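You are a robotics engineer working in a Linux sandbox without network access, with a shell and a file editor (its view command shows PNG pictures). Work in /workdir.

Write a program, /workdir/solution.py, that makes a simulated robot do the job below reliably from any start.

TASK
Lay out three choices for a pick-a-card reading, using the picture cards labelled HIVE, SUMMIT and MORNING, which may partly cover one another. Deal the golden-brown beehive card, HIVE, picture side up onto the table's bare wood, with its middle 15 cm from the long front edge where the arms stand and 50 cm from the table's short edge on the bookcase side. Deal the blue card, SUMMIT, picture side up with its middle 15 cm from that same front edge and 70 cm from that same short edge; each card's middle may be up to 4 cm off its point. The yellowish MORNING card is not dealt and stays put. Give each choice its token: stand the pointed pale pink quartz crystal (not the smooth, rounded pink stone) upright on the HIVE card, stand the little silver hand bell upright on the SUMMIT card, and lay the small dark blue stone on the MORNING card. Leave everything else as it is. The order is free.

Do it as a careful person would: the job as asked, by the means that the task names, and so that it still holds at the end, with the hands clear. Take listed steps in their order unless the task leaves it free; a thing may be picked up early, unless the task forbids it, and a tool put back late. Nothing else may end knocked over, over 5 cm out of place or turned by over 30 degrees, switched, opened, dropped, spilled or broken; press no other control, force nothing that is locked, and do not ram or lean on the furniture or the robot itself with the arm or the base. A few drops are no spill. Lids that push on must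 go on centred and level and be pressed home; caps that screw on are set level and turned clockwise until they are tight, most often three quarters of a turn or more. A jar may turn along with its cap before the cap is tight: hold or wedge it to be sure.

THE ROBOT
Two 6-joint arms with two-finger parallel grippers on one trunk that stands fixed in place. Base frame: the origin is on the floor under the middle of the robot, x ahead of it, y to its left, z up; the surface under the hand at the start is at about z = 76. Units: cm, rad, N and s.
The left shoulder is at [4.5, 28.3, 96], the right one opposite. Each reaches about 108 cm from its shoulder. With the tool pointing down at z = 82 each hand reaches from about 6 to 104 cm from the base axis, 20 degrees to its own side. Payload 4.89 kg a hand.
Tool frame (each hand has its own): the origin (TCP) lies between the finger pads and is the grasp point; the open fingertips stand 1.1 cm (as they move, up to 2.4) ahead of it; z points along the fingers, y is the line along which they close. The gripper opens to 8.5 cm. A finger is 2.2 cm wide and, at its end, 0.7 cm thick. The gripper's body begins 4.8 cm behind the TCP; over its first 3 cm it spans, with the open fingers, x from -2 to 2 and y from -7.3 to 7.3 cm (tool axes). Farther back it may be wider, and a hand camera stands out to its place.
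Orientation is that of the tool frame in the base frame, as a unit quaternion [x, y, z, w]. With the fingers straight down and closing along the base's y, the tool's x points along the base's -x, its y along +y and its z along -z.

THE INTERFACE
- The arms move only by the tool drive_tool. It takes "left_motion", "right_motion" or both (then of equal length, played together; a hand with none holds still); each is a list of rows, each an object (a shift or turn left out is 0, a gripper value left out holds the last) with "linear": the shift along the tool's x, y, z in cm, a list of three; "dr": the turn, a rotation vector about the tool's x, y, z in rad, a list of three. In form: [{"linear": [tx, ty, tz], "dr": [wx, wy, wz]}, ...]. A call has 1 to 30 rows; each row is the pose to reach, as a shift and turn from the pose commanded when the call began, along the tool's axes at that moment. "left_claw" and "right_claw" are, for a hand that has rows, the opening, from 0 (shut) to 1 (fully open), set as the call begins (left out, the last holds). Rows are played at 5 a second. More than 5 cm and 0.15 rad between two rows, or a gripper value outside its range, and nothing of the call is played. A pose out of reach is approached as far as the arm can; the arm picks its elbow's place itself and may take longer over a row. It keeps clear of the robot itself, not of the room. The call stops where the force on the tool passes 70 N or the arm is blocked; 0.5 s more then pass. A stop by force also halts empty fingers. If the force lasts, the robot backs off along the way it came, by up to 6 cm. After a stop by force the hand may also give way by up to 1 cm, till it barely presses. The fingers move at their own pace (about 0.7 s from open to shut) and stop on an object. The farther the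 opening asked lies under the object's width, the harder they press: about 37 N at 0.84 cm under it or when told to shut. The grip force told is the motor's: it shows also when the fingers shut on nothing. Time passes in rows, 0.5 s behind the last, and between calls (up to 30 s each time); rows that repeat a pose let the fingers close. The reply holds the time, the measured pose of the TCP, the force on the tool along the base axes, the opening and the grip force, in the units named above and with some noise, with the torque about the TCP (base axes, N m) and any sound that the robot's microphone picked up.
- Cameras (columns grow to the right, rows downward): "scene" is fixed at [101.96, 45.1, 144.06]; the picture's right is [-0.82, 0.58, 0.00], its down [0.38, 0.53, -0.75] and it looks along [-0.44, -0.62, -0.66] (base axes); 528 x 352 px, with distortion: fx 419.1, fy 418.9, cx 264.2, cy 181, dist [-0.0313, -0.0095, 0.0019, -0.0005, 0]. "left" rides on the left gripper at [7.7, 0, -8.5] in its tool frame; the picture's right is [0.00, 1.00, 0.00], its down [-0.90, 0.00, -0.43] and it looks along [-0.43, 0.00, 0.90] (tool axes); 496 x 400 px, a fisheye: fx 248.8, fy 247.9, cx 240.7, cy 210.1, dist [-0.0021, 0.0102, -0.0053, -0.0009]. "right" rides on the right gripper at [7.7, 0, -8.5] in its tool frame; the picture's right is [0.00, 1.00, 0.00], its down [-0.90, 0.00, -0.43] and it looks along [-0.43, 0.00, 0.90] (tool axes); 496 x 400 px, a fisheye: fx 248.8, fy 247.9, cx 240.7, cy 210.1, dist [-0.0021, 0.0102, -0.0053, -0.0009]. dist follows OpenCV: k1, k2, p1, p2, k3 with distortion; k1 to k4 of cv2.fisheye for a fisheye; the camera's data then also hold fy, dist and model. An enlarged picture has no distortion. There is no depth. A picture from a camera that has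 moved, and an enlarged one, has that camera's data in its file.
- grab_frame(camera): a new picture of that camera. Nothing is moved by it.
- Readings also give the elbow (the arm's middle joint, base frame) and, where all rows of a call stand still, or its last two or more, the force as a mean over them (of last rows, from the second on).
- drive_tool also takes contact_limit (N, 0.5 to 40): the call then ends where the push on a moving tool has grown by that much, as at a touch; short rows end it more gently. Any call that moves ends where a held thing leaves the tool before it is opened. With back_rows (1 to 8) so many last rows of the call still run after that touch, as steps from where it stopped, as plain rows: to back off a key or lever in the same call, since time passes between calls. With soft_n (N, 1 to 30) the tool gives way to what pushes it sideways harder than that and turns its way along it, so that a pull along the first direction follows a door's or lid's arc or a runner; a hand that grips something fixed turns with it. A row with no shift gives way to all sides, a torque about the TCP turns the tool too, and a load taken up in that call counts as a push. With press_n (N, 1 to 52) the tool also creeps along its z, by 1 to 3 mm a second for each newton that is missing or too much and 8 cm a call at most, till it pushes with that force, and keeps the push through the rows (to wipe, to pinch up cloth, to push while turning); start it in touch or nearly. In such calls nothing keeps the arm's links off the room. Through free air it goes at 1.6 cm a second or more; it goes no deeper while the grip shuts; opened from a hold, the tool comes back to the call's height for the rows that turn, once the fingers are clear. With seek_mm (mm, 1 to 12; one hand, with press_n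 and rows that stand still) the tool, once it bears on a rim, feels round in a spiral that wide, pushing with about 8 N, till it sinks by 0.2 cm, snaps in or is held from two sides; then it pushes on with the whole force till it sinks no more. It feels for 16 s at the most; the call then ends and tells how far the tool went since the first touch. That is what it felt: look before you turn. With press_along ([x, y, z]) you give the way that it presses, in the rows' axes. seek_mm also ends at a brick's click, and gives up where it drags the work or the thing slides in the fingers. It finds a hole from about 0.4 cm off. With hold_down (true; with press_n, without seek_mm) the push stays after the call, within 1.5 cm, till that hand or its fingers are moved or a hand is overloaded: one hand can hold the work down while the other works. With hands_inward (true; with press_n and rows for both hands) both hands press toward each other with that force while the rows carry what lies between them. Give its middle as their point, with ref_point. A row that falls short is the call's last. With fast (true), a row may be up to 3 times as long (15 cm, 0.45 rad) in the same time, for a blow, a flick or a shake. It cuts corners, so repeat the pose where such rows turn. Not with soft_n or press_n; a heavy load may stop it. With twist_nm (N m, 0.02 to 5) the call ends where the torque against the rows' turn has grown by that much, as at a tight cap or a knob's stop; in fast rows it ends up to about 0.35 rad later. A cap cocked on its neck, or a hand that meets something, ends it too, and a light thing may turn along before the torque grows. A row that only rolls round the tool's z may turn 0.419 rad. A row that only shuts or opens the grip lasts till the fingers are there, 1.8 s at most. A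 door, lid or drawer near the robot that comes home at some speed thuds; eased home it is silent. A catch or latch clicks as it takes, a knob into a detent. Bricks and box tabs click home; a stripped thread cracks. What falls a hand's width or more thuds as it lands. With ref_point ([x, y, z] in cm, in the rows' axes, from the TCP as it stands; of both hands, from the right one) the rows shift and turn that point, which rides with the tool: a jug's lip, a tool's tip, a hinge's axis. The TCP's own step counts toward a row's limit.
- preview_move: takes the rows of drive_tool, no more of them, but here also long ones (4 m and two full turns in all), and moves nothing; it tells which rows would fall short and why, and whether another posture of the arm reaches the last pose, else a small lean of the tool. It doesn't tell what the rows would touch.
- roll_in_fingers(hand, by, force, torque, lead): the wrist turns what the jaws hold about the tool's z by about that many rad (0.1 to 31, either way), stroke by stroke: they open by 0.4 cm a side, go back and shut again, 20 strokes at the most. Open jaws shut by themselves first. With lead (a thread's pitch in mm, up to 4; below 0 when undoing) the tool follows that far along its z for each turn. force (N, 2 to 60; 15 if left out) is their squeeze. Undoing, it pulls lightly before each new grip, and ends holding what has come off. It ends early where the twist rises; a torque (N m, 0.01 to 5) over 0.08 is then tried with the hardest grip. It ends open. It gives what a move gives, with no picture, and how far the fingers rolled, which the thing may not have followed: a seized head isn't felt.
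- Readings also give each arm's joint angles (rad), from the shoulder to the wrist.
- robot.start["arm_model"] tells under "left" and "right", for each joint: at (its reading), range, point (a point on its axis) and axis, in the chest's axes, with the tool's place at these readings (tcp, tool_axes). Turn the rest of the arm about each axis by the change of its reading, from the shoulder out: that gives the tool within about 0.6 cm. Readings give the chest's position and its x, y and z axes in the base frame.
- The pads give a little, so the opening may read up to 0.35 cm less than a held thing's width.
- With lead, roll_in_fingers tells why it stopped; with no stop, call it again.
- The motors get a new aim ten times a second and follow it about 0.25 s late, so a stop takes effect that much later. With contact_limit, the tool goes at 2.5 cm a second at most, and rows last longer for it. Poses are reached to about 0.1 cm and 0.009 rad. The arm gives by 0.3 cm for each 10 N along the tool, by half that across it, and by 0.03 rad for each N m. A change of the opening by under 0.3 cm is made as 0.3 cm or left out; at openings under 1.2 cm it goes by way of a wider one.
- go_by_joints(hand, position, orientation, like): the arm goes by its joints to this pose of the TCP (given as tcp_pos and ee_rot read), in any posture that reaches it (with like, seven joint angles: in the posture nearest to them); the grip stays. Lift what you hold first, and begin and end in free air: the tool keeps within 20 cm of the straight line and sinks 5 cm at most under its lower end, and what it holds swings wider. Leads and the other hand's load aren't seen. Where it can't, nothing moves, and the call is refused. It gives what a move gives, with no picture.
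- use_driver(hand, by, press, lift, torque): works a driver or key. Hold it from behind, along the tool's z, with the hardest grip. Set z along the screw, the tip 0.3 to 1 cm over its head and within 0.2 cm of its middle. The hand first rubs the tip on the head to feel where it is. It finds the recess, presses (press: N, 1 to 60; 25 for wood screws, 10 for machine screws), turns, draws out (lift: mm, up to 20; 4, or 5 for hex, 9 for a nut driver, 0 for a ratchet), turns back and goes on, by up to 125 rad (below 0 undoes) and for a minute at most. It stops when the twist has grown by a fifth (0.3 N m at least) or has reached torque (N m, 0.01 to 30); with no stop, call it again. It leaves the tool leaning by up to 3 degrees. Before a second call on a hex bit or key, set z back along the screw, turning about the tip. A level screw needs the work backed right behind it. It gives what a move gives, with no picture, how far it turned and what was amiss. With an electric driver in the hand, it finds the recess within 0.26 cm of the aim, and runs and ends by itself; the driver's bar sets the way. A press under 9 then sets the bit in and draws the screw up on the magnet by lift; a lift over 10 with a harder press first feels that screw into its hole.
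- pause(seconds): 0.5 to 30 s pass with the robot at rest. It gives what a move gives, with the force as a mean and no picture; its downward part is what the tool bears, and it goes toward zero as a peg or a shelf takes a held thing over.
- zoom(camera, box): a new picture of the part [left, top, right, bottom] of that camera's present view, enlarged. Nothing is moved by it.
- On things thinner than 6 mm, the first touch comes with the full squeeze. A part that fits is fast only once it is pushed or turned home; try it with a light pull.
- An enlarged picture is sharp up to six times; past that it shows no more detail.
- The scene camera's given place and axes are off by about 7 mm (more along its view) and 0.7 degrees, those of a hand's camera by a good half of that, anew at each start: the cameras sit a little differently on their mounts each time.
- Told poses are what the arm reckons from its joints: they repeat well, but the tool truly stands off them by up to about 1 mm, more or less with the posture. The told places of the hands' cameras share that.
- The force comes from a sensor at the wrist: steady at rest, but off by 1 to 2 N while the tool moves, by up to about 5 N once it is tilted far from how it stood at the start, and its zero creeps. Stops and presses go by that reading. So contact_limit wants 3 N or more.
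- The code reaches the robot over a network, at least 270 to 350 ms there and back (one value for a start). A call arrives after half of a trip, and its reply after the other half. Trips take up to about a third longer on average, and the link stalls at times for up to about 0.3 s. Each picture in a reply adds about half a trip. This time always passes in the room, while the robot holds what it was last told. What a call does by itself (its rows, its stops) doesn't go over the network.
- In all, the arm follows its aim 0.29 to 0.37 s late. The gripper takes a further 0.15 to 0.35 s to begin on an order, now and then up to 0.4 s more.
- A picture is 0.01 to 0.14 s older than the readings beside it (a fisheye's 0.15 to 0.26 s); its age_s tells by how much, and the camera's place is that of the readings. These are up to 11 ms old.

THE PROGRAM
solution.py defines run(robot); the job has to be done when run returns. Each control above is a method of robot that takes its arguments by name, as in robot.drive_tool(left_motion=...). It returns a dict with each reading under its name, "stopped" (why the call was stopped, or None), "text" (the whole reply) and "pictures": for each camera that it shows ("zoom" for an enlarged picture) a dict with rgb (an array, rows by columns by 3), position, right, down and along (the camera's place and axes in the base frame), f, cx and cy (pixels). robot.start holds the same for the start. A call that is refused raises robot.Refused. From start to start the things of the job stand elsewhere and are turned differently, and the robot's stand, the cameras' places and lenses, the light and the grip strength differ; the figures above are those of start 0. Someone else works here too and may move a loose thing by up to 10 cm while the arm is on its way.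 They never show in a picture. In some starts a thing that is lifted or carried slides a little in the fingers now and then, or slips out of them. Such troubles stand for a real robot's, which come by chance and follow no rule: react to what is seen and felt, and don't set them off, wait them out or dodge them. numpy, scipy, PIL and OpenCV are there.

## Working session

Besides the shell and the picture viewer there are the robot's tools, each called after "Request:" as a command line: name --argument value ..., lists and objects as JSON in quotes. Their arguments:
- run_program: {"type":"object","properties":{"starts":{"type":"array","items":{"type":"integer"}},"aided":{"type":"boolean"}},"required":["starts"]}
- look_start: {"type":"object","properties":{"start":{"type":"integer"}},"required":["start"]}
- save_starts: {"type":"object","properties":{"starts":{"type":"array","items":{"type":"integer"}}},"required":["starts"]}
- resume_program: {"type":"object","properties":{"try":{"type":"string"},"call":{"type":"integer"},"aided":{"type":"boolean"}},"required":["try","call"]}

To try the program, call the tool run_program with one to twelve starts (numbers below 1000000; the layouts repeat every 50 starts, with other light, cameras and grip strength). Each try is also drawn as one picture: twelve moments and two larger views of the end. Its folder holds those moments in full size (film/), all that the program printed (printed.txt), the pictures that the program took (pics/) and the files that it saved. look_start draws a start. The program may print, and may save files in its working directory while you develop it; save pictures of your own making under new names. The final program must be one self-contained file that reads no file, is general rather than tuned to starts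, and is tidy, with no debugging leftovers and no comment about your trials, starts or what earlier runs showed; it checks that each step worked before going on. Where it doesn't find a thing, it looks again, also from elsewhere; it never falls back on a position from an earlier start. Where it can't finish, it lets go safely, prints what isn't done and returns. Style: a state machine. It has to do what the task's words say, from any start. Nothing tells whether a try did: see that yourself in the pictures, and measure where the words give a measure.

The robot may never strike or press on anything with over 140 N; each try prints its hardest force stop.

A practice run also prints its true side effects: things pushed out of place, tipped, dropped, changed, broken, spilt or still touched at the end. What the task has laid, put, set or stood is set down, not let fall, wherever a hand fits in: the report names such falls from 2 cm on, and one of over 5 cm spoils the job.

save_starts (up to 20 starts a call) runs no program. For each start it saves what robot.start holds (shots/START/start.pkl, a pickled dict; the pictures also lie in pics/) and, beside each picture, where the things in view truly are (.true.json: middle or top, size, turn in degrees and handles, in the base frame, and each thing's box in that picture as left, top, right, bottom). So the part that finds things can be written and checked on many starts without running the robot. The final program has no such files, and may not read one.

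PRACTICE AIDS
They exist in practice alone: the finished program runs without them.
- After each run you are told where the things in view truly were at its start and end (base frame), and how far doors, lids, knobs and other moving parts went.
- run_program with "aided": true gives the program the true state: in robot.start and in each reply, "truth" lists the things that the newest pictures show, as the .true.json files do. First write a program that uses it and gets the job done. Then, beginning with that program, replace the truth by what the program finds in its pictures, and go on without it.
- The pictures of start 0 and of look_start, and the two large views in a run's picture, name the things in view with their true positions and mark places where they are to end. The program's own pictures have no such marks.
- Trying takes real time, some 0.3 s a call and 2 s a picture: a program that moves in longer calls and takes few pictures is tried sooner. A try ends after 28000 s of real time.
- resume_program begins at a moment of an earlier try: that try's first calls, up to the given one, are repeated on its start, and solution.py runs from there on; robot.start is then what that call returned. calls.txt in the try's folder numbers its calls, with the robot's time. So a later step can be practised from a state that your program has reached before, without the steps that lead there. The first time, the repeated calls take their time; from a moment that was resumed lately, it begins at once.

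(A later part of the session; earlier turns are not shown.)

```bash
cd /workdir; ls; ls runs | tail -20; ls runs/027_start604; wc -l dev/parts/*
```

```text
dev
log.txt
pics
runs
shots
solution.py
start0
025_start70
025_start72
025_start73
025_start74
025_start76
025_start77
025_start78
026_start73
027_start1013
027_start1125
027_start1222
027_start200
027_start301
027_start402
027_start503
027_start604
027_start705
027_start73
027_start808
027_start909
calls.txt
film
film.png
log.txt
pics
printed.txt
solution.py
v0004_rp_over.pkl
v0006_rp_over.pkl
v0008_rp_over.pkl
v0010_rp_over.pkl
v0012_rp_over.pkl
v0014_rp_over.pkl
v0017_lp_over.pkl
v0019_lp_over.pkl
v0021_lp_over.pkl
v0023_lp_over.pkl
v0025_lp_over.pkl
v0027_lp_over.pkl
v0030_re_stone.pkl
v0032_re_stone.pkl
v0034_re_stone.pkl
v0036_re_crystal.pkl
v0038_re_crystal.pkl
v0040_re_crystal.pkl
v0042_re_bell.pkl
v0044_re_bell.pkl
v0046_re_bell.pkl
v0049_le_hive.pkl
v0051_le_hive.pkl
v0053_le_hive.pkl
v0055_lp_hover.pkl
v0065_lp_hive.pkl
v0067_le_hive.pkl
v0069_le_hive.pkl
v0071_le_hive.pkl
v0073_lp_summit.pkl
v0075_le_summit.pkl
v0077_le_summit.pkl
v0079_le_summit.pkl
v0081_lp_hover.pkl
v0091_lp_summit.pkl
v0093_le_summit.pkl
v0095_le_summit.pkl
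v0097_le_summit.pkl
v0099_lp_morning.pkl
v0101_le_morning.pkl
v0103_le_morning.pkl
v0105_le_morning.pkl
v0108_re_hover.pkl
v0121_re_stone.pkl
v0123_re_stone.pkl
v0125_re_stone.pkl
v0128_lp_hover.pkl
v0136_lp_summit.pkl
v0138_le_summit.pkl
v0140_le_summit.pkl
v0142_le_summit.pkl
v0144_lp_hover.pkl
v0153_lp_hive.pkl
v0155_le_hive.pkl
v0157_le_hive.pkl
v0159_le_hive.pkl
v0162_re_hover.pkl
v0174_re_bell.pkl
v0176_re_bell.pkl
v0178_re_bell.pkl
v0180_re_hover.pkl
v0189_re_crystal.pkl
v0191_re_crystal.pkl
v0193_re_crystal.pkl
v0195_re_crystal.pkl
v0197_re_crystal.pkl
v0199_re_crystal.pkl
v0201_re_crystal.pkl
v0203_re_crystal.pkl
v0205_re_crystal.pkl
v0207_re_crystal.pkl
v0209_re_crystal.pkl
v0211_re_crystal.pkl
v0213_re_crystal.pkl
v0215_re_crystal.pkl
v0217_re_crystal.pkl
v0219_re_crystal.pkl
v0221_re_crystal.pkl
v0223_re_crystal.pkl
v0225_re_crystal.pkl
v0227_re_crystal.pkl
v0229_re_crystal.pkl
v0231_re_crystal.pkl
v0233_re_crystal.pkl
v0235_re_crystal.pkl
v0237_re_crystal.pkl
v0239_re_crystal.pkl
v0241_re_crystal.pkl
v0243_re_crystal.pkl
v0245_re_crystal.pkl
v0247_re_crystal.pkl
v0249_re_crystal.pkl
v0251_re_crystal.pkl
v0253_re_crystal.pkl
v0255_re_crystal.pkl
v0257_re_crystal.pkl
v0259_re_crystal.pkl
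v0261_re_crystal.pkl
v0263_re_crystal.pkl
v0265_re_crystal.pkl
v0268_lp_crystal.pkl
v0270_lp_crystal.pkl
v0272_lp_crystal.pkl
v0274_lp_crystal.pkl
v0276_lp_crystal.pkl
v0278_lp_crystal.pkl
v0281_rp_crystal.pkl
v0283_rp_crystal.pkl
v0285_rp_crystal.pkl
v0287_rp_crystal.pkl
v0289_rp_crystal.pkl
v0291_rp_crystal.pkl
v0293_re_crystal.pkl
v0295_re_crystal.pkl
v0297_re_crystal.pkl
v0299_re_crystal.pkl
v0301_re_crystal.pkl
v0303_re_crystal.pkl
v0305_re_crystal.pkl
v0307_re_crystal.pkl
v0309_re_crystal.pkl
v0311_re_crystal.pkl
v0313_re_crystal.pkl
v0315_re_crystal.pkl
v0317_re_crystal.pkl
v0319_re_crystal.pkl
v0321_re_crystal.pkl
v0323_re_crystal.pkl
v0325_re_crystal.pkl
v0327_re_crystal.pkl
v0329_re_crystal.pkl
v0331_re_crystal.pkl
v0333_re_crystal.pkl
v0335_re_crystal.pkl
v0337_re_crystal.pkl
v0339_re_crystal.pkl
v0341_re_crystal.pkl
v0343_re_crystal.pkl
v0345_re_crystal.pkl
v0347_re_crystal.pkl
v0349_re_crystal.pkl
v0351_re_crystal.pkl
v0353_re_crystal.pkl
v0355_re_crystal.pkl
v0357_re_crystal.pkl
v0359_re_crystal.pkl
v0361_re_crystal.pkl
v0363_re_crystal.pkl
v0365_re_crystal.pkl
v0367_re_crystal.pkl
v0369_re_crystal.pkl
v0371_re_crystal.pkl
v0373_re_crystal.pkl
v0375_re_crystal.pkl
v0377_re_crystal.pkl
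v0379_re_crystal.pkl
v0381_re_crystal.pkl
v0383_re_crystal.pkl
v0385_re_crystal.pkl
v0387_re_crystal.pkl
v0389_re_crystal.pkl
v0391_re_crystal.pkl
v0393_re_crystal.pkl
v0395_re_crystal.pkl
v0397_re_crystal.pkl
v0399_re_crystal.pkl
v0401_re_crystal.pkl
v0403_re_crystal.pkl
v0405_re_crystal.pkl
v0407_re_crystal.pkl
v0409_re_crystal.pkl
v0411_re_crystal.pkl
v0413_re_crystal.pkl
v0415_re_crystal.pkl
v0417_re_crystal.pkl
v0419_re_crystal.pkl
v0421_re_crystal.pkl
v0423_re_crystal.pkl
v0425_re_crystal.pkl
v0427_re_crystal.pkl
v0429_re_crystal.pkl
v0431_re_crystal.pkl
v0433_re_crystal.pkl
v0435_re_crystal.pkl
v0437_re_crystal.pkl
v0439_re_crystal.pkl
v0441_re_crystal.pkl
v0443_re_crystal.pkl
v0445_re_crystal.pkl
v0447_re_crystal.pkl
v0449_re_crystal.pkl
v0451_re_crystal.pkl
v0453_re_crystal.pkl
v0455_re_crystal.pkl
v0457_re_crystal.pkl
v0459_re_crystal.pkl
v0461_re_crystal.pkl
v0463_re_crystal.pkl
v0465_re_crystal.pkl
v0467_re_crystal.pkl
v0469_re_crystal.pkl
v0471_re_crystal.pkl
v0473_re_crystal.pkl
v0475_re_crystal.pkl
v0477_re_crystal.pkl
v0479_re_crystal.pkl
v0481_re_crystal.pkl
v0483_re_crystal.pkl
v0485_re_crystal.pkl
v0487_re_crystal.pkl
v0489_re_crystal.pkl
v0491_re_crystal.pkl
v0493_re_crystal.pkl
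v0495_re_crystal.pkl
v0497_re_crystal.pkl
v0499_re_crystal.pkl
v0501_re_crystal.pkl
v0503_re_crystal.pkl
v0505_re_crystal.pkl
v0507_re_crystal.pkl
v0509_re_crystal.pkl
v0511_re_crystal.pkl
v0513_re_crystal.pkl
v0515_re_crystal.pkl
v0517_re_crystal.pkl
v0519_re_crystal.pkl
v0521_re_crystal.pkl
v0523_re_crystal.pkl
v0525_re_crystal.pkl
v0527_re_crystal.pkl
v0529_re_crystal.pkl
v0531_re_crystal.pkl
v0533_re_crystal.pkl
v0535_re_crystal.pkl
v0537_re_crystal.pkl
v0539_re_crystal.pkl
v0541_re_crystal.pkl
v0543_re_crystal.pkl
v0545_re_crystal.pkl
v0547_re_crystal.pkl
v0549_re_crystal.pkl
v0551_re_crystal.pkl
v0553_re_crystal.pkl
v0555_re_crystal.pkl
v0557_re_crystal.pkl
v0559_re_crystal.pkl
v0561_re_crystal.pkl
v0563_re_crystal.pkl
v0565_re_crystal.pkl
v0567_re_crystal.pkl
v0569_re_crystal.pkl
v0571_re_crystal.pkl
v0573_re_crystal.pkl
v0575_re_crystal.pkl
v0577_re_crystal.pkl
v0579_re_crystal.pkl
v0581_re_crystal.pkl
v0583_re_crystal.pkl
v0585_re_crystal.pkl
v0587_re_crystal.pkl
v0589_re_crystal.pkl
v0591_re_crystal.pkl
v0593_re_crystal.pkl
v0595_re_crystal.pkl
v0597_re_crystal.pkl
v0599_re_crystal.pkl
v0601_re_crystal.pkl
v0603_re_crystal.pkl
v0606_re_stone.pkl
v0608_re_stone.pkl
v0610_re_stone.pkl
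v0612_re_crystal.pkl
v0614_re_crystal.pkl
v0616_re_crystal.pkl
v0618_re_crystal.pkl
v0620_re_crystal.pkl
v0622_re_crystal.pkl
v0624_re_crystal.pkl
v0626_re_crystal.pkl
v0628_re_crystal.pkl
v0630_re_crystal.pkl
v0632_re_crystal.pkl
v0634_re_crystal.pkl
v0636_re_crystal.pkl
v0638_re_crystal.pkl
v0640_re_crystal.pkl
v0642_re_crystal.pkl
v0644_re_crystal.pkl
v0646_re_crystal.pkl
v0648_re_crystal.pkl
v0650_re_crystal.pkl
v0652_re_crystal.pkl
v0654_re_crystal.pkl
v0656_re_crystal.pkl
v0658_re_crystal.pkl
v0660_re_crystal.pkl
v0662_re_crystal.pkl
v0664_re_crystal.pkl
v0666_re_crystal.pkl
v0668_re_crystal.pkl
v0670_re_crystal.pkl
v0672_re_crystal.pkl
v0674_re_crystal.pkl
v0676_re_crystal.pkl
v0678_re_crystal.pkl
v0680_re_crystal.pkl
v0682_re_crystal.pkl
v0684_re_crystal.pkl
v0686_re_crystal.pkl
v0688_re_crystal.pkl
v0691_lp_crystal.pkl
v0693_lp_crystal.pkl
v0695_lp_crystal.pkl
v0697_lp_crystal.pkl
v0699_lp_crystal.pkl
v0701_lp_crystal.pkl
v0704_rp_crystal.pkl
v0706_rp_crystal.pkl
v0708_rp_crystal.pkl
v0710_rp_crystal.pkl
v0712_rp_crystal.pkl
v0714_rp_crystal.pkl
v0716_re_crystal.pkl
v0718_re_crystal.pkl
v0720_re_crystal.pkl
v0722_re_crystal.pkl
v0724_re_crystal.pkl
v0726_re_crystal.pkl
v0728_re_crystal.pkl
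v0730_re_crystal.pkl
v0732_re_crystal.pkl
v0734_re_crystal.pkl
v0736_re_crystal.pkl
v0738_re_crystal.pkl
v0740_re_crystal.pkl
v0742_re_crystal.pkl
v0744_re_crystal.pkl
v0746_re_crystal.pkl
v0748_re_crystal.pkl
v0750_re_crystal.pkl
v0752_re_crystal.pkl
v0754_re_crystal.pkl
v0756_re_crystal.pkl
v0758_re_crystal.pkl
v0760_re_crystal.pkl
v0762_re_crystal.pkl
v0764_re_crystal.pkl
v0766_re_crystal.pkl
v0768_re_crystal.pkl
v0770_re_crystal.pkl
v0772_re_crystal.pkl
v0774_re_crystal.pkl
v0776_re_crystal.pkl
v0778_re_crystal.pkl
v0780_re_crystal.pkl
v0782_re_crystal.pkl
v0784_re_crystal.pkl
v0786_re_crystal.pkl
v0788_re_crystal.pkl
v0790_re_crystal.pkl
v0792_re_crystal.pkl
v0794_re_crystal.pkl
v0796_re_crystal.pkl
v0798_re_crystal.pkl
v0800_re_crystal.pkl
v0802_re_crystal.pkl
v0804_re_crystal.pkl
v0806_re_crystal.pkl
v0808_re_crystal.pkl
v0810_re_crystal.pkl
v0812_re_crystal.pkl
v0814_re_crystal.pkl
v0816_re_crystal.pkl
v0818_re_crystal.pkl
v0820_re_crystal.pkl
v0822_re_crystal.pkl
v0824_re_crystal.pkl
v0826_re_crystal.pkl
v0828_re_crystal.pkl
v0830_re_crystal.pkl
v0832_re_crystal.pkl
v0834_re_crystal.pkl
v0836_re_crystal.pkl
v0838_re_crystal.pkl
v0840_re_crystal.pkl
v0842_re_crystal.pkl
v0844_re_crystal.pkl
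v0846_re_crystal.pkl
v0848_re_crystal.pkl
v0850_re_crystal.pkl
v0852_re_crystal.pkl
v0854_re_crystal.pkl
v0856_re_crystal.pkl
v0858_re_crystal.pkl
v0860_re_crystal.pkl
v0862_re_crystal.pkl
v0864_re_crystal.pkl
v0866_re_crystal.pkl
v0868_re_crystal.pkl
v0870_re_crystal.pkl
v0872_re_crystal.pkl
v0874_re_crystal.pkl
v0876_re_crystal.pkl
v0878_re_crystal.pkl
v0880_re_crystal.pkl
v0882_re_crystal.pkl
v0884_re_crystal.pkl
v0886_re_crystal.pkl
v0888_re_crystal.pkl
v0890_re_crystal.pkl
v0892_re_crystal.pkl
v0894_re_crystal.pkl
v0896_re_crystal.pkl
v0898_re_crystal.pkl
v0900_re_crystal.pkl
v0902_re_crystal.pkl
v0904_re_crystal.pkl
v0906_re_crystal.pkl
v0908_re_crystal.pkl
v0910_re_crystal.pkl
v0912_re_crystal.pkl
v0914_re_crystal.pkl
v0916_re_crystal.pkl
v0918_re_crystal.pkl
v0920_re_crystal.pkl
v0922_re_crystal.pkl
v0924_re_crystal.pkl
v0926_re_crystal.pkl
v0928_re_crystal.pkl
v0930_re_crystal.pkl
v0932_re_crystal.pkl
v0934_re_crystal.pkl
v0936_re_crystal.pkl
v0938_re_crystal.pkl
v0940_re_crystal.pkl
v0942_re_crystal.pkl
v0944_re_crystal.pkl
v0946_re_crystal.pkl
v0948_re_crystal.pkl
v0950_re_crystal.pkl
v0952_re_crystal.pkl
v0954_re_crystal.pkl
v0956_re_crystal.pkl
v0958_re_crystal.pkl
v0960_re_crystal.pkl
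v0962_re_crystal.pkl
v0964_re_crystal.pkl
v0966_re_crystal.pkl
v0968_re_crystal.pkl
v0970_re_crystal.pkl
v0972_re_crystal.pkl
v0974_re_crystal.pkl
v0976_re_crystal.pkl
v0978_re_crystal.pkl
v0980_re_crystal.pkl
v0982_re_crystal.pkl
v0984_re_crystal.pkl
v0986_re_crystal.pkl
v0988_re_crystal.pkl
v0990_re_crystal.pkl
v0992_re_crystal.pkl
v0994_re_crystal.pkl
v0996_re_crystal.pkl
v0998_re_crystal.pkl
v1000_re_crystal.pkl
v1002_re_crystal.pkl
v1004_re_crystal.pkl
v1006_re_crystal.pkl
v1008_re_crystal.pkl
v1010_re_crystal.pkl
v1012_re_crystal.pkl
v1014_re_crystal.pkl
v1016_re_crystal.pkl
v1018_re_crystal.pkl
v1020_re_crystal.pkl
v1022_re_crystal.pkl
v1024_re_crystal.pkl
v1026_re_crystal.pkl
v1028_re_crystal.pkl
v1030_re_crystal.pkl
v1032_re_crystal.pkl
v1035_re_bell.pkl
v1037_re_bell.pkl
v1039_re_bell.pkl
v1042_lp_hive.pkl
v1044_le_hive.pkl
v1046_le_hive.pkl
v1048_le_hive.pkl
v1050_lp_summit.pkl
v1052_le_summit.pkl
v1054_le_summit.pkl
v1056_le_summit.pkl
v1058_lp_morning.pkl
v1060_le_morning.pkl
v1062_le_morning.pkl
v1064_le_morning.pkl
v1067_re_crystal.pkl
v1069_re_crystal.pkl
v1071_re_crystal.pkl
v1073_re_crystal.pkl
v1075_re_crystal.pkl
v1077_re_crystal.pkl
v1079_re_crystal.pkl
v1081_re_crystal.pkl
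v1083_re_crystal.pkl
v1085_re_crystal.pkl
v1087_re_crystal.pkl
v1089_re_crystal.pkl
v1091_re_crystal.pkl
v1093_re_crystal.pkl
v1095_re_crystal.pkl
v1097_re_crystal.pkl
v1099_re_crystal.pkl
v1101_re_crystal.pkl
v1103_re_crystal.pkl
v1105_re_crystal.pkl
v1107_re_crystal.pkl
v1109_re_crystal.pkl
v1111_re_crystal.pkl
v1113_re_crystal.pkl
v1115_re_crystal.pkl
v1117_re_crystal.pkl
v1119_re_crystal.pkl
v1121_re_crystal.pkl
v1123_re_crystal.pkl
v1125_re_crystal.pkl
v1127_re_crystal.pkl
v1129_re_crystal.pkl
v1131_re_crystal.pkl
v1133_re_crystal.pkl
v1135_re_crystal.pkl
v1137_re_crystal.pkl
v1139_re_crystal.pkl
v1141_re_crystal.pkl
v1143_re_crystal.pkl
v1146_lp_crystal.pkl
v1148_lp_crystal.pkl
v1150_lp_crystal.pkl
v1152_lp_crystal.pkl
v1154_lp_crystal.pkl
v1156_lp_crystal.pkl
v1159_rp_crystal.pkl
v1161_rp_crystal.pkl
v1163_rp_crystal.pkl
v1165_rp_crystal.pkl
v1167_rp_crystal.pkl
v1169_rp_crystal.pkl
v1171_re_crystal.pkl
v1173_re_crystal.pkl
v1175_re_crystal.pkl
v1177_re_crystal.pkl
v1179_re_crystal.pkl
v1181_re_crystal.pkl
v1183_re_crystal.pkl
v1185_re_crystal.pkl
v1187_re_crystal.pkl
v1189_re_crystal.pkl
v1191_re_crystal.pkl
v1193_re_crystal.pkl
v1195_re_crystal.pkl
v1197_re_crystal.pkl
v1199_re_crystal.pkl
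v1201_re_crystal.pkl
v1203_re_crystal.pkl
v1205_re_crystal.pkl
v1207_re_crystal.pkl
v1209_re_crystal.pkl
v1211_re_crystal.pkl
v1213_re_crystal.pkl
v1215_re_crystal.pkl
v1217_re_crystal.pkl
v1219_re_crystal.pkl
v1221_re_crystal.pkl
v1223_re_crystal.pkl
v1225_re_crystal.pkl
v1227_re_crystal.pkl
v1229_re_crystal.pkl
v1231_re_crystal.pkl
v1233_re_crystal.pkl
v1235_re_crystal.pkl
v1237_re_crystal.pkl
v1239_re_crystal.pkl
v1241_re_crystal.pkl
v1243_re_crystal.pkl
v1245_re_crystal.pkl
v1247_re_crystal.pkl
v1249_re_crystal.pkl
v1251_re_crystal.pkl
v1253_re_crystal.pkl
v1255_re_crystal.pkl
v1257_re_crystal.pkl
v1259_re_crystal.pkl
v1261_re_crystal.pkl
v1263_re_crystal.pkl
v1265_re_crystal.pkl
v1267_re_crystal.pkl
v1269_re_crystal.pkl
v1271_re_crystal.pkl
v1273_re_crystal.pkl
v1275_re_crystal.pkl
v1277_re_crystal.pkl
v1279_re_crystal.pkl
v1281_re_crystal.pkl
v1283_re_crystal.pkl
v1285_re_crystal.pkl
v1287_re_crystal.pkl
v1289_re_crystal.pkl
v1291_re_crystal.pkl
v1293_re_crystal.pkl
v1295_re_crystal.pkl
v1297_re_crystal.pkl
v1299_re_crystal.pkl
v1301_re_crystal.pkl
v1303_re_crystal.pkl
v1305_re_crystal.pkl
v1307_re_crystal.pkl
v1309_re_crystal.pkl
v1311_re_crystal.pkl
v1313_re_crystal.pkl
v1315_re_crystal.pkl
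v1317_re_crystal.pkl
v1319_re_crystal.pkl
v1321_re_crystal.pkl
v1323_re_crystal.pkl
v1325_re_crystal.pkl
v1327_re_crystal.pkl
v1329_re_crystal.pkl
v1331_re_crystal.pkl
v1333_re_crystal.pkl
v1335_re_crystal.pkl
v1337_re_crystal.pkl
v1339_re_crystal.pkl
v1341_re_crystal.pkl
v1343_re_crystal.pkl
v1345_re_crystal.pkl
v1347_re_crystal.pkl
v1349_re_crystal.pkl
v1351_re_crystal.pkl
v1353_re_crystal.pkl
v1355_re_crystal.pkl
v1357_re_crystal.pkl
v1359_re_crystal.pkl
v1361_re_crystal.pkl
v1363_re_crystal.pkl
v1365_re_crystal.pkl
v1367_re_crystal.pkl
v1369_re_crystal.pkl
v1371_re_crystal.pkl
v1373_re_crystal.pkl
v1375_re_crystal.pkl
v1377_re_crystal.pkl
v1379_re_crystal.pkl
v1381_re_crystal.pkl
v1383_re_crystal.pkl
v1385_re_crystal.pkl
v1387_re_crystal.pkl
v1389_re_crystal.pkl
v1391_re_crystal.pkl
v1393_re_crystal.pkl
v1395_re_crystal.pkl
v1397_re_crystal.pkl
v1399_re_crystal.pkl
v1401_re_crystal.pkl
v1403_re_crystal.pkl
v1405_re_crystal.pkl
v1407_re_crystal.pkl
v1409_re_crystal.pkl
v1411_re_crystal.pkl
v1413_re_crystal.pkl
v1415_re_crystal.pkl
v1417_re_crystal.pkl
v1419_re_crystal.pkl
v1421_re_crystal.pkl
v1423_re_crystal.pkl
v1425_re_crystal.pkl
v1427_re_crystal.pkl
v1429_re_crystal.pkl
v1431_re_crystal.pkl
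v1433_re_crystal.pkl
v1435_re_crystal.pkl
v1437_re_crystal.pkl
v1439_re_crystal.pkl
v1441_re_crystal.pkl
v1443_re_crystal.pkl
v1445_re_crystal.pkl
v1447_re_crystal.pkl
v1449_re_crystal.pkl
v1451_re_crystal.pkl
v1453_re_crystal.pkl
v1455_re_crystal.pkl
v1457_re_crystal.pkl
v1459_re_crystal.pkl
v1461_re_crystal.pkl
v1463_re_crystal.pkl
v1465_re_crystal.pkl
v1467_re_crystal.pkl
v1469_re_crystal.pkl
v1471_re_crystal.pkl
v1473_re_crystal.pkl
v1475_re_crystal.pkl
  240 dev/parts/p1_geom.py
   90 dev/parts/p2_table.py
  126 dev/parts/p3_cards.py
  149 dev/parts/p4_tokens.py
  185 dev/parts/p5_hand.py
  136 dev/parts/p6_carry.py
  105 dev/parts/p7_scene.py
  283 dev/parts/p8_job.py
 1314 total
```

View /workdir/runs/027_start604/film.png

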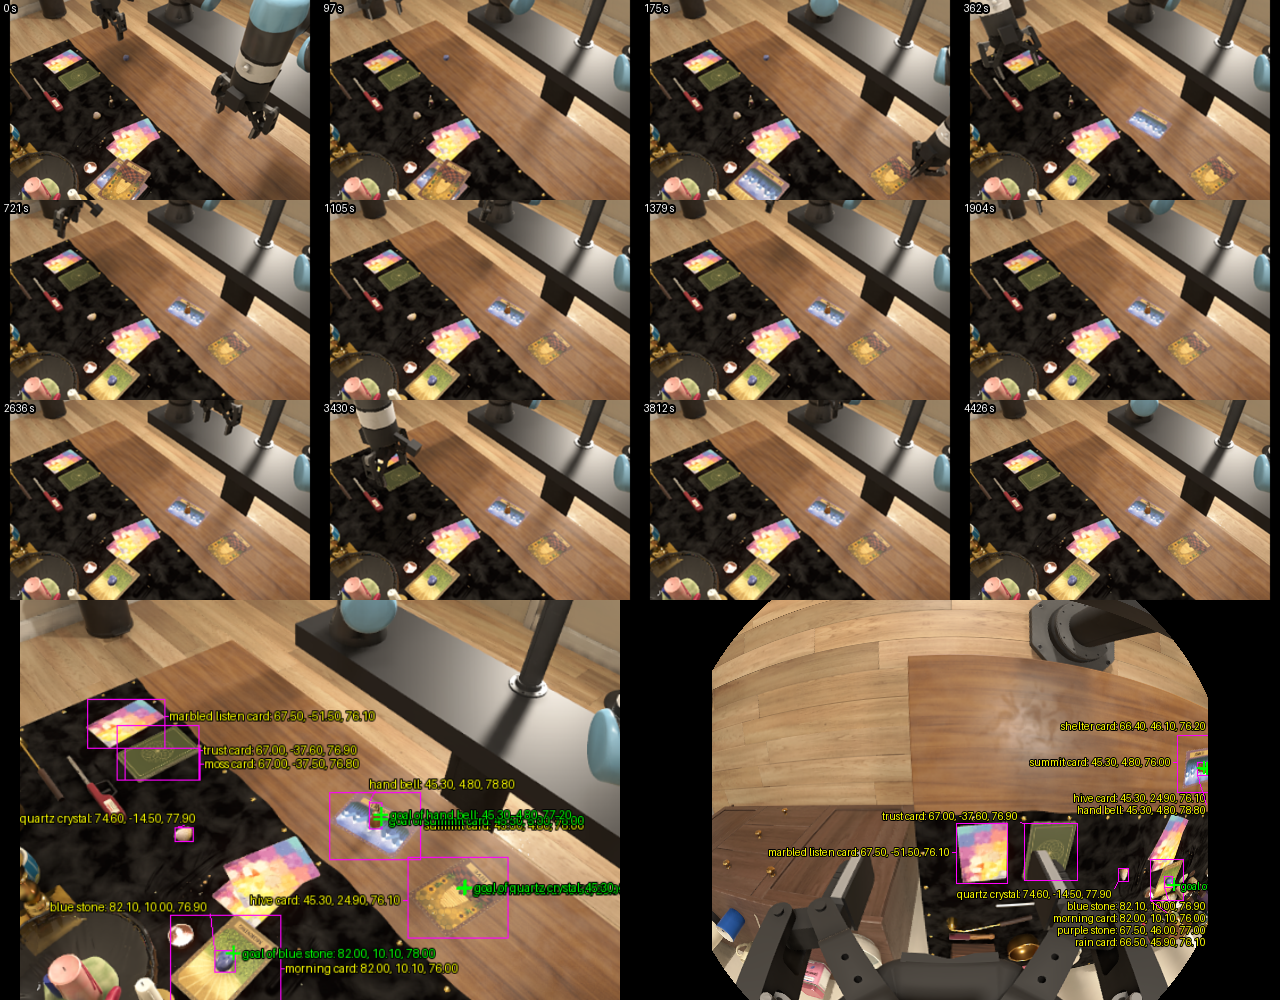

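```bash
cd /workdir; cat dev/parts/p4_tokens.py; cat dev/parts/p6_carry.py; cat dev/util.py
```

```text
# ---------------------------------------------------------------- the tokens

BRIGHT, BLUE = (0.3, 0.3, 0.4), (-0.7, -0.3, 1.0)  # weights of the red, green and blue tones
ROUND = heading(np.arange(24) * np.pi / 12).T


@dataclass(frozen=True)
class Stance:
    """A way in which a token can rest on the table."""
    grip_at: float  # how far from its foot it is gripped
    hues: tuple  # of parts of it: how far from its foot, its red and its blue tone less the green one
    tilt: float = 0.0  # of its axis
    roll: float = 0.0  # about its axis


@dataclass(frozen=True)
class Kind:
    name: str
    sections: tuple  # of its body: height, half length, half width
    stances: tuple
    tone: tuple  # by which it stands out from afar
    spot: tuple  # height and width of the part that stands out
    least_merit: float  # of a fit that is believed
    must_stand: bool = True
    ring: tuple = ()  # height and radius of a ring on top

    @cached_property
    def body(self):
        return np.vstack([np.insert(ROUND * halves, 2, height, 1) for height, *halves in self.sections])


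STONE = Kind("blue stone", ((0, 0.5, 0.4), (0.1, 1.55, 1.3), (1.05, 1.55, 1.3), (1.55, 1.25, 1.0), (1.7, 0.5, 0.4)),
             (Stance(0.85, ((0.9, 0.02, 0.22),)),
              Stance(0.85, ((0.9, 0.02, 0.22),), tilt=1.71)),
             tone=BLUE, spot=(0.9, 2.5), least_merit=0.55, must_stand=False)
CRYSTAL = Kind("quartz crystal", ((0, 1.2, 0.85), (0.55, 1.45, 1.05), (1.75, 1.15, 0.9), (2.95, 0.5, 0.25)),
               (Stance(1.1, ((1.9, 0.1, -0.1),)),
                Stance(0.6, ((2.4, 0.13, -0.13), (0.3, 0.22, -0.44)), tilt=1.75),
                Stance(0.6, ((2.4, 0.13, -0.13), (0.3, 0.22, -0.44)), tilt=1.94, roll=np.pi / 2)),
               tone=BRIGHT, spot=(1.9, 2.2), least_merit=0.43)
BELL = Kind("hand bell", ((0, 1.15, 1.15), (3.1, 0.72, 0.72), (3.3, 0.55, 0.55), (3.5, 0.1, 0.1)),
            (Stance(2.1, ((3.3, 0.16, -0.22),)),
             Stance(1.3, ((3.3, 0.18, -0.25),), tilt=1.71)),
            tone=BRIGHT, spot=(3.3, 1.0), least_merit=0.3, ring=(4.65, 0.67))


@dataclass
class Token:
    kind: Kind
    xy: np.ndarray  # of the point where it is gripped
    yaw: float  # of the way in which its body is longest across, or of its ring
    stance: Stance

    @property
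    def fallen(self):
        return self.kind.must_stand and self.stance.tilt > 0

    @cached_property
    def axes(self):
        return Rotation.from_euler("ZXZ", (self.yaw, self.stance.tilt, self.stance.roll)).as_matrix()

    @cached_property
    def height(self):
        """Of the point where it is gripped."""
        return np.max((self.stance.grip_at * UP - self.kind.body) @ self.axes[2])

    @property
    def spine(self):
        """Points along its axis from foot to top."""
        return self._placed(np.linspace(0, sum(self.kind.ring) or self.kind.sections[-1][0], 5)[:, None] * UP)

    def outline(self, margin=0.0):
        return self.xy + ROUND * ((3.0 if self.fallen else 1.6) + margin)

    def _placed(self, points):
        return over_table(self.xy, self.height) + (points - self.stance.grip_at * UP) @ self.axes.T

    def contours(self, view):
        """The closed lines along which the view should show the token's edges."""
        body = self._placed(self.kind.body)
        spots = view.pixels(body)
        hull = cv2.convexHull(spots.astype(np.float32), returnPoints=False).ravel()
        hull = np.append(hull, hull[0])
        along = np.append(0, np.cumsum(length(np.diff(spots[hull], axis=0))))
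        even = np.linspace(0, along[-1], 36, endpoint=False)
        yield np.transpose([np.interp(even, along, values) for values in body[hull].T])
        if self.kind.ring:
            height, radius = self.kind.ring
            yield self._placed(np.insert(ROUND * radius, 1, 0, 1) + height * UP)

    def support(self, views, shifts=((0.0, 0.0),)):
        """How well the views' edges follow the token's contours, for each shift of it."""
        shifts = np.insert(shifts, 2, 0, 1)[:, None]
        scores = []
        for view in views:
            agreement = []
            for line in self.contours(view):
                spots = view.pixels(line)
                slope = bearing((np.roll(spots, 1, 0) - np.roll(spots, -1, 0)).T)
                agreement.append(-(view.read(view.edges, line + shifts) * heading(2 * slope).T).sum(-1))
            scores.append(np.hstack(agreement).mean(1))
        return np.mean(scores, 0) - 0.5 * np.std(scores, 0)

    def merit(self, views):
        """How well the views agree with the token in shape and hue."""
        merit = self.support(views)[0]
        for height, *hue in self.stance.hues:
            rims = [self._placed(height * UP) + 0.4 * ROUND @ view.axes[:, :2].T for view in views]
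            red, green, blue = np.median([tones(view.colours(rim)) for view, rim in zip(views, rims)], (0, 1))
            merit -= length(np.array([red, blue]) - green - hue)
        return merit

    def fitted(self, views):
        def changed(change):
            return Token(self.kind, self.xy + change[:2], self.yaw + change[2], self.stance)

        simplex = np.vstack([np.zeros(3), np.diag([0.15, 0.15, 0.2])])
        return changed(minimize(lambda change: -changed(change).support(views)[0], simplex[0], method="Nelder-Mead",
                                options={"initial_simplex": simplex, "xatol": 0.02, "fatol": 0.005}).x)


def best_token(kind, views, near, reach):
    """The pose, upright or lying within `reach` of a place, that the enlarged views support best."""
    shifts = lattice(*[np.arange(-reach, reach, 0.2)] * 2).reshape(-1, 2)
    shifts = shifts[length(shifts) < reach]
    found = []
    for stance in kind.stances:
        for yaw in np.arange(32) * np.pi / 16 if stance.tilt else np.arange(6) * np.pi / 6:
            support = Token(kind, near, yaw, stance).support(views, shifts)
            found.append(Token(kind, near + shifts[support.argmax()], yaw, stance))
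    found.sort(key=lambda token: -token.merit(views))
    return max((token.fitted(views) for token in found[:6]), key=lambda token: token.merit(views))


def token_guesses(kind, views, table):
    """The places where the wide views agree on a spot like the token's, the plainest first."""
    grid, (height, width) = table.grid, kind.spot
    disc = cv2.getStructuringElement(cv2.MORPH_ELLIPSE, (int(1.8 * width / grid.cell) | 1,) * 2)
    layers = []
    for view in views:
        image, seen = view.from_above(grid, height)
        layers.append((cv2.morphologyEx(tones(image) @ kind.tone, cv2.MORPH_TOPHAT, disc), seen))
    spots = merged(layers, 0.25)
    spots = (cv2.GaussianBlur(spots, None, 0.25 * width / grid.cell)
             - 2 * cv2.GaussianBlur(spots, None, 3 / grid.cell)) * table.top
    peaks = (spots == ndimage.maximum_filter(spots, int(5 / grid.cell))) & (spots > 0.05)
    return grid.xy[peaks][np.argsort(-spots[peaks])]


# ---------------------------------------------------------------- planning a carry

TOKEN_GAP = 4.7
TIP_CLEARANCE = 0.25
CARRY_LIFT = 3.0
LEANS = (0.0, 0.15, 0.3, 0.45, 0.6)
RIGHTING_LEANS = (-1.1, 0.6)  # swinging from one to the other sets a fallen token upright
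RIGHTING_POINT = (12, 95)  # from the front edge and the bookcase side: open wood before the right arm
RIGHTING_INSET = 9.0  # from the cloth, so that the lowered wrist stays short of what stands on it
# Balls (x, y, z, radius, in tool axes) that fill the fingers, and also the gripper, the camera and the wrist.
FINGER_BALLS = np.array([(0, side * y, z, radius) for side in (-1, 1) for y, z, radius in
                         ((2.6, 1.3, 1.1), (3.0, -1.0, 1.4), (4.3, -4.0, 2.0), (5.2, -6.5, 2.2))])
TOOL_BALLS = np.vstack([FINGER_BALLS, (0, 0, -8.5, 4.0), (7.7, 0, -9.5, 3.0), (0, 0, -15, 5.0), (0, 0, -24, 6.5)])


def tip_drop(points, angles):
    """How far, in an attitude, the fingertips reach below points that are given in tool axes."""
    up = attitude(*angles)[2]
    return points @ up + np.abs(up) @ (PAD_HALF_WIDTH, TOKEN_GAP / 2, TIP_AHEAD)


@dataclass
class Carry:
    """How a token is taken, carried along a way and put down; attitudes are given by their angles."""
    token: Token
    way: np.ndarray
    taken: tuple
    put: tuple

    @cached_property
    def hold(self):
        """The token's place between the pads, as deep as keeps the fingertips off the table."""
        spots = lattice(np.linspace(-0.4, 0.4, 9), [0], np.arange(1.8, 3.2, 0.04)).reshape(-1, 3)
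        spots = spots[tip_drop(spots, self.taken) < self.token.height - TIP_CLEARANCE]
        return spots[length(spots - (0, 0, 1.0)).argmin()]

    @property
    def put_height(self):
        righted = self.put[1] != self.taken[1]
        return max(self.token.stance.grip_at if righted else self.token.height, tip_drop(self.hold, self.put))

    def pose(self, xy, height, *angles):
        axes = attitude(*angles)
        return over_table(xy, height) - axes @ self.hold, axes

    @property
    def pick_pose(self):
        return self.pose(self.way[0], self.token.height, *self.taken)

    @property
    def put_pose(self):
        return self.pose(self.way[-1], self.put_height, *self.put)

    @cached_property
    def poses(self):
        """The lifted poses from the one place to the other."""
        changes = np.linspace((self.token.height, *self.taken), (self.put_height, *self.put), len(self.way))
        return [self.pose(xy, height + CARRY_LIFT, *angles) for xy, (height, *angles) in zip(self.way, changes)]


def way_round(table, token, goal, others):
    """Points along a way from a token to a goal that keeps clear of the other things."""
    crowding = table.crowding(token.outline(1.0), [other.outline(4.5) for other in others])
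    bend, _ = table.route(crowding, token.xy, goal)
    return np.vstack([np.linspace(token.xy, bend, 6, endpoint=False), np.linspace(bend, goal, 7)])


def upright_carries(hand, table, token, others, goal):
    """The carries that take an upright token to a goal, each with its awkwardness."""
    way = way_round(table, token, goal, others)
    _, half_length, half_width = np.max(token.kind.sections, 0)
    for off, goal_off, lean in product(np.linspace(-2.4, 2.4, 33), np.linspace(-0.8, 0.8, 5), LEANS):
        yaw = hand.outward(token.xy) + off
        askew = wrap(yaw - token.yaw, np.pi)
        yield (off ** 2 + goal_off ** 2 + 1500 * (lean - 0.25) ** 4 + 40 * (half_length / half_width - 1) * askew ** 4,
               Carry(token, way, (yaw, lean), (hand.outward(goal) + goal_off, lean)))


def righting_carries(hand, table, token, others, cards):
    """The carries that help a fallen token up, each with its awkwardness.

    It can be swung upright where it lies on the open wood with its top away from the robot.
    Otherwise it is first laid down in that way.
    """
    top = wrap(token.yaw - np.pi / 2)
    in_the_open = table.on_wood(token.xy, RIGHTING_INSET) and not any(card.holds(token.xy, -3.0) for card in cards)
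    if in_the_open and abs(top) < 1.1:
        before, after = RIGHTING_LEANS
        for goal_yaw in np.linspace(-1.2, 1.2, 7):
            yield (goal_yaw - top) ** 2, Carry(token, np.tile(token.xy, (7, 1)), (top, before), (goal_yaw, after))
    crowding = table.crowding(token.outline(5.0), [thing.outline() for thing in (*others, *cards)])
    goal = table.free_place(crowding, table.point(*RIGHTING_POINT), RIGHTING_INSET + 2.0)
    way = way_round(table, token, goal, others)
    for flip, askew, goal_top in product((0.0, np.pi), (0.0, -0.4, 0.4), (-0.45, 0.45)):
        off = wrap(top + flip + askew - hand.outward(token.xy))
        yaw, goal_yaw = hand.outward(token.xy) + off, wrap(goal_top + flip)
        for lean, bank in product(LEANS, np.linspace(-0.35, 0.35, 15)) if abs(off) < 2.4 else ():
            yield (40 + 0.3 * (yaw - goal_yaw) ** 2 + 60 * lean ** 2 + 200 * bank ** 2 + 100 * askew ** 2,
                   Carry(token, way, (yaw, lean, bank), (goal_yaw, lean, bank)))


def middles(balls, pose):
    tcp, axes = pose
    return tcp + balls[:, :3] @ axes.T


def nearness(pose, others):
    """A cost that grows as the tool comes near to other tokens."""
    balls = middles(TOOL_BALLS, pose)
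    room = [(length(balls - other.spine[:, None]) - TOOL_BALLS[:, 3]).min() - 1.3 for other in others]
    return sum(max(0.0, 2.0 - free) ** 3 if free > -1.0 else np.inf for free in room)


def easiest(carries, hand, table, others, failed_grips):
    """The least awkward of the carries that the arm can make clear of the other tokens.

    A grip is more awkward where the fingers come near to other things, and where it has failed before.
    """
    room = table.grid.distance_to(table.clutter & table.top).astype(np.float32)
    least, best = np.inf, None
    for cost, carry in sorted(carries, key=lambda option: option[0]):
        if cost >= least:
            break
        fingers = middles(FINGER_BALLS, carry.pick_pose)
        cost += 1.5 * np.clip(FINGER_BALLS[:, 3] + 2.0 - table.grid.read(room, fingers), 0.0, 4.0).sum()
        cost += 8 * sum(length(fingers - middles(FINGER_BALLS, pose)).mean() < 2.0 for pose in failed_grips)
        if cost < least and hand.reaches(*carry.pick_pose):
            poses = (carry.pick_pose, carry.put_pose, *carry.poses)
            cost += max(nearness(pose, others) if hand.reaches(*pose) else np.inf for pose in poses)
            if cost < least:
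                least, best = cost, carry
    if best is None:
        raise Impasse("the token cannot be gripped where it is")
    return best
import glob,pickle,sys,os,numpy as np
from scipy.spatial.transform import Rotation
def loadparts(ns):
    for f in sorted(glob.glob('/workdir/dev/parts/p*.py')): exec(compile(open(f).read(),f,'exec'),ns)
    ns['KINDS']=(ns['STONE'],ns['CRYSTAL'],ns['BELL'])
def mkview(View,f,hand=None):
    r=pickle.load(open(f,'rb')); (c,p),=r['pictures'].items()
    h=hand or (c if c!='zoom' else 'right')
    if h+'_tcp_pos' in r: tcp=np.array(r[h+'_tcp_pos']); R=Rotation.from_quat(r[h+'_ee_rot']).as_matrix()
    else:
        s=int(f.split('start')[-1].split('/')[0]); d=pickle.load(open(f'/workdir/shots/{s}/start.pkl','rb')); q=d['pictures'][h]
        A0=np.column_stack([q[k] for k in('right','down','along')]); A=np.column_stack([p[k] for k in('right','down','along')]); M=A@A0.T
        R=M@Rotation.from_quat(d[h+'_ee_rot']).as_matrix(); tcp=p['position']+M@(np.array(d[h+'_tcp_pos'])-q['position'])
    v=View(p,tcp,R); v.truth={t['name']:t for t in r.get('truth',[])}; v.file=f
    return v
import cv2
def lv(View,f):
    d=pickle.load(open(f,'rb')); v=View.__new__(View); v.__dict__.update(d); v.rgb=cv2.imdecode(d['rgb'],-1); v.file=f; return v

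def overviews(View,d):
    fs=sorted(glob.glob(d+'/v*.pkl')); m={}
    for f in fs:
        if 'over' not in f:
            s=os.path.basename(f)[6]
            if s not in m: m[s]=pickle.load(open(f,'rb'))['mount']
    return [lv(View,f).correct(m[os.path.basename(f)[6]]) for f in fs if 'over' in f],m
RUNS=sorted(glob.glob('/workdir/runs/009_*')+glob.glob('/workdir/runs/010_*'))
def toksets(View):
    "list of (run, truth name, views)"
    S=[]
    for d in RUNS:
        fs=sorted(glob.glob(d+'/v*re_*.pkl'))
        for i in range(0,len(fs)-2,3):
            S.append((d[-8:],{'stone':'blue stone','crystal':'quartz crystal','bell':'hand bell'}[fs[i].split('_')[-1][:-4]],[lv(View,f) for f in fs[i:i+3]]))
    return S
```

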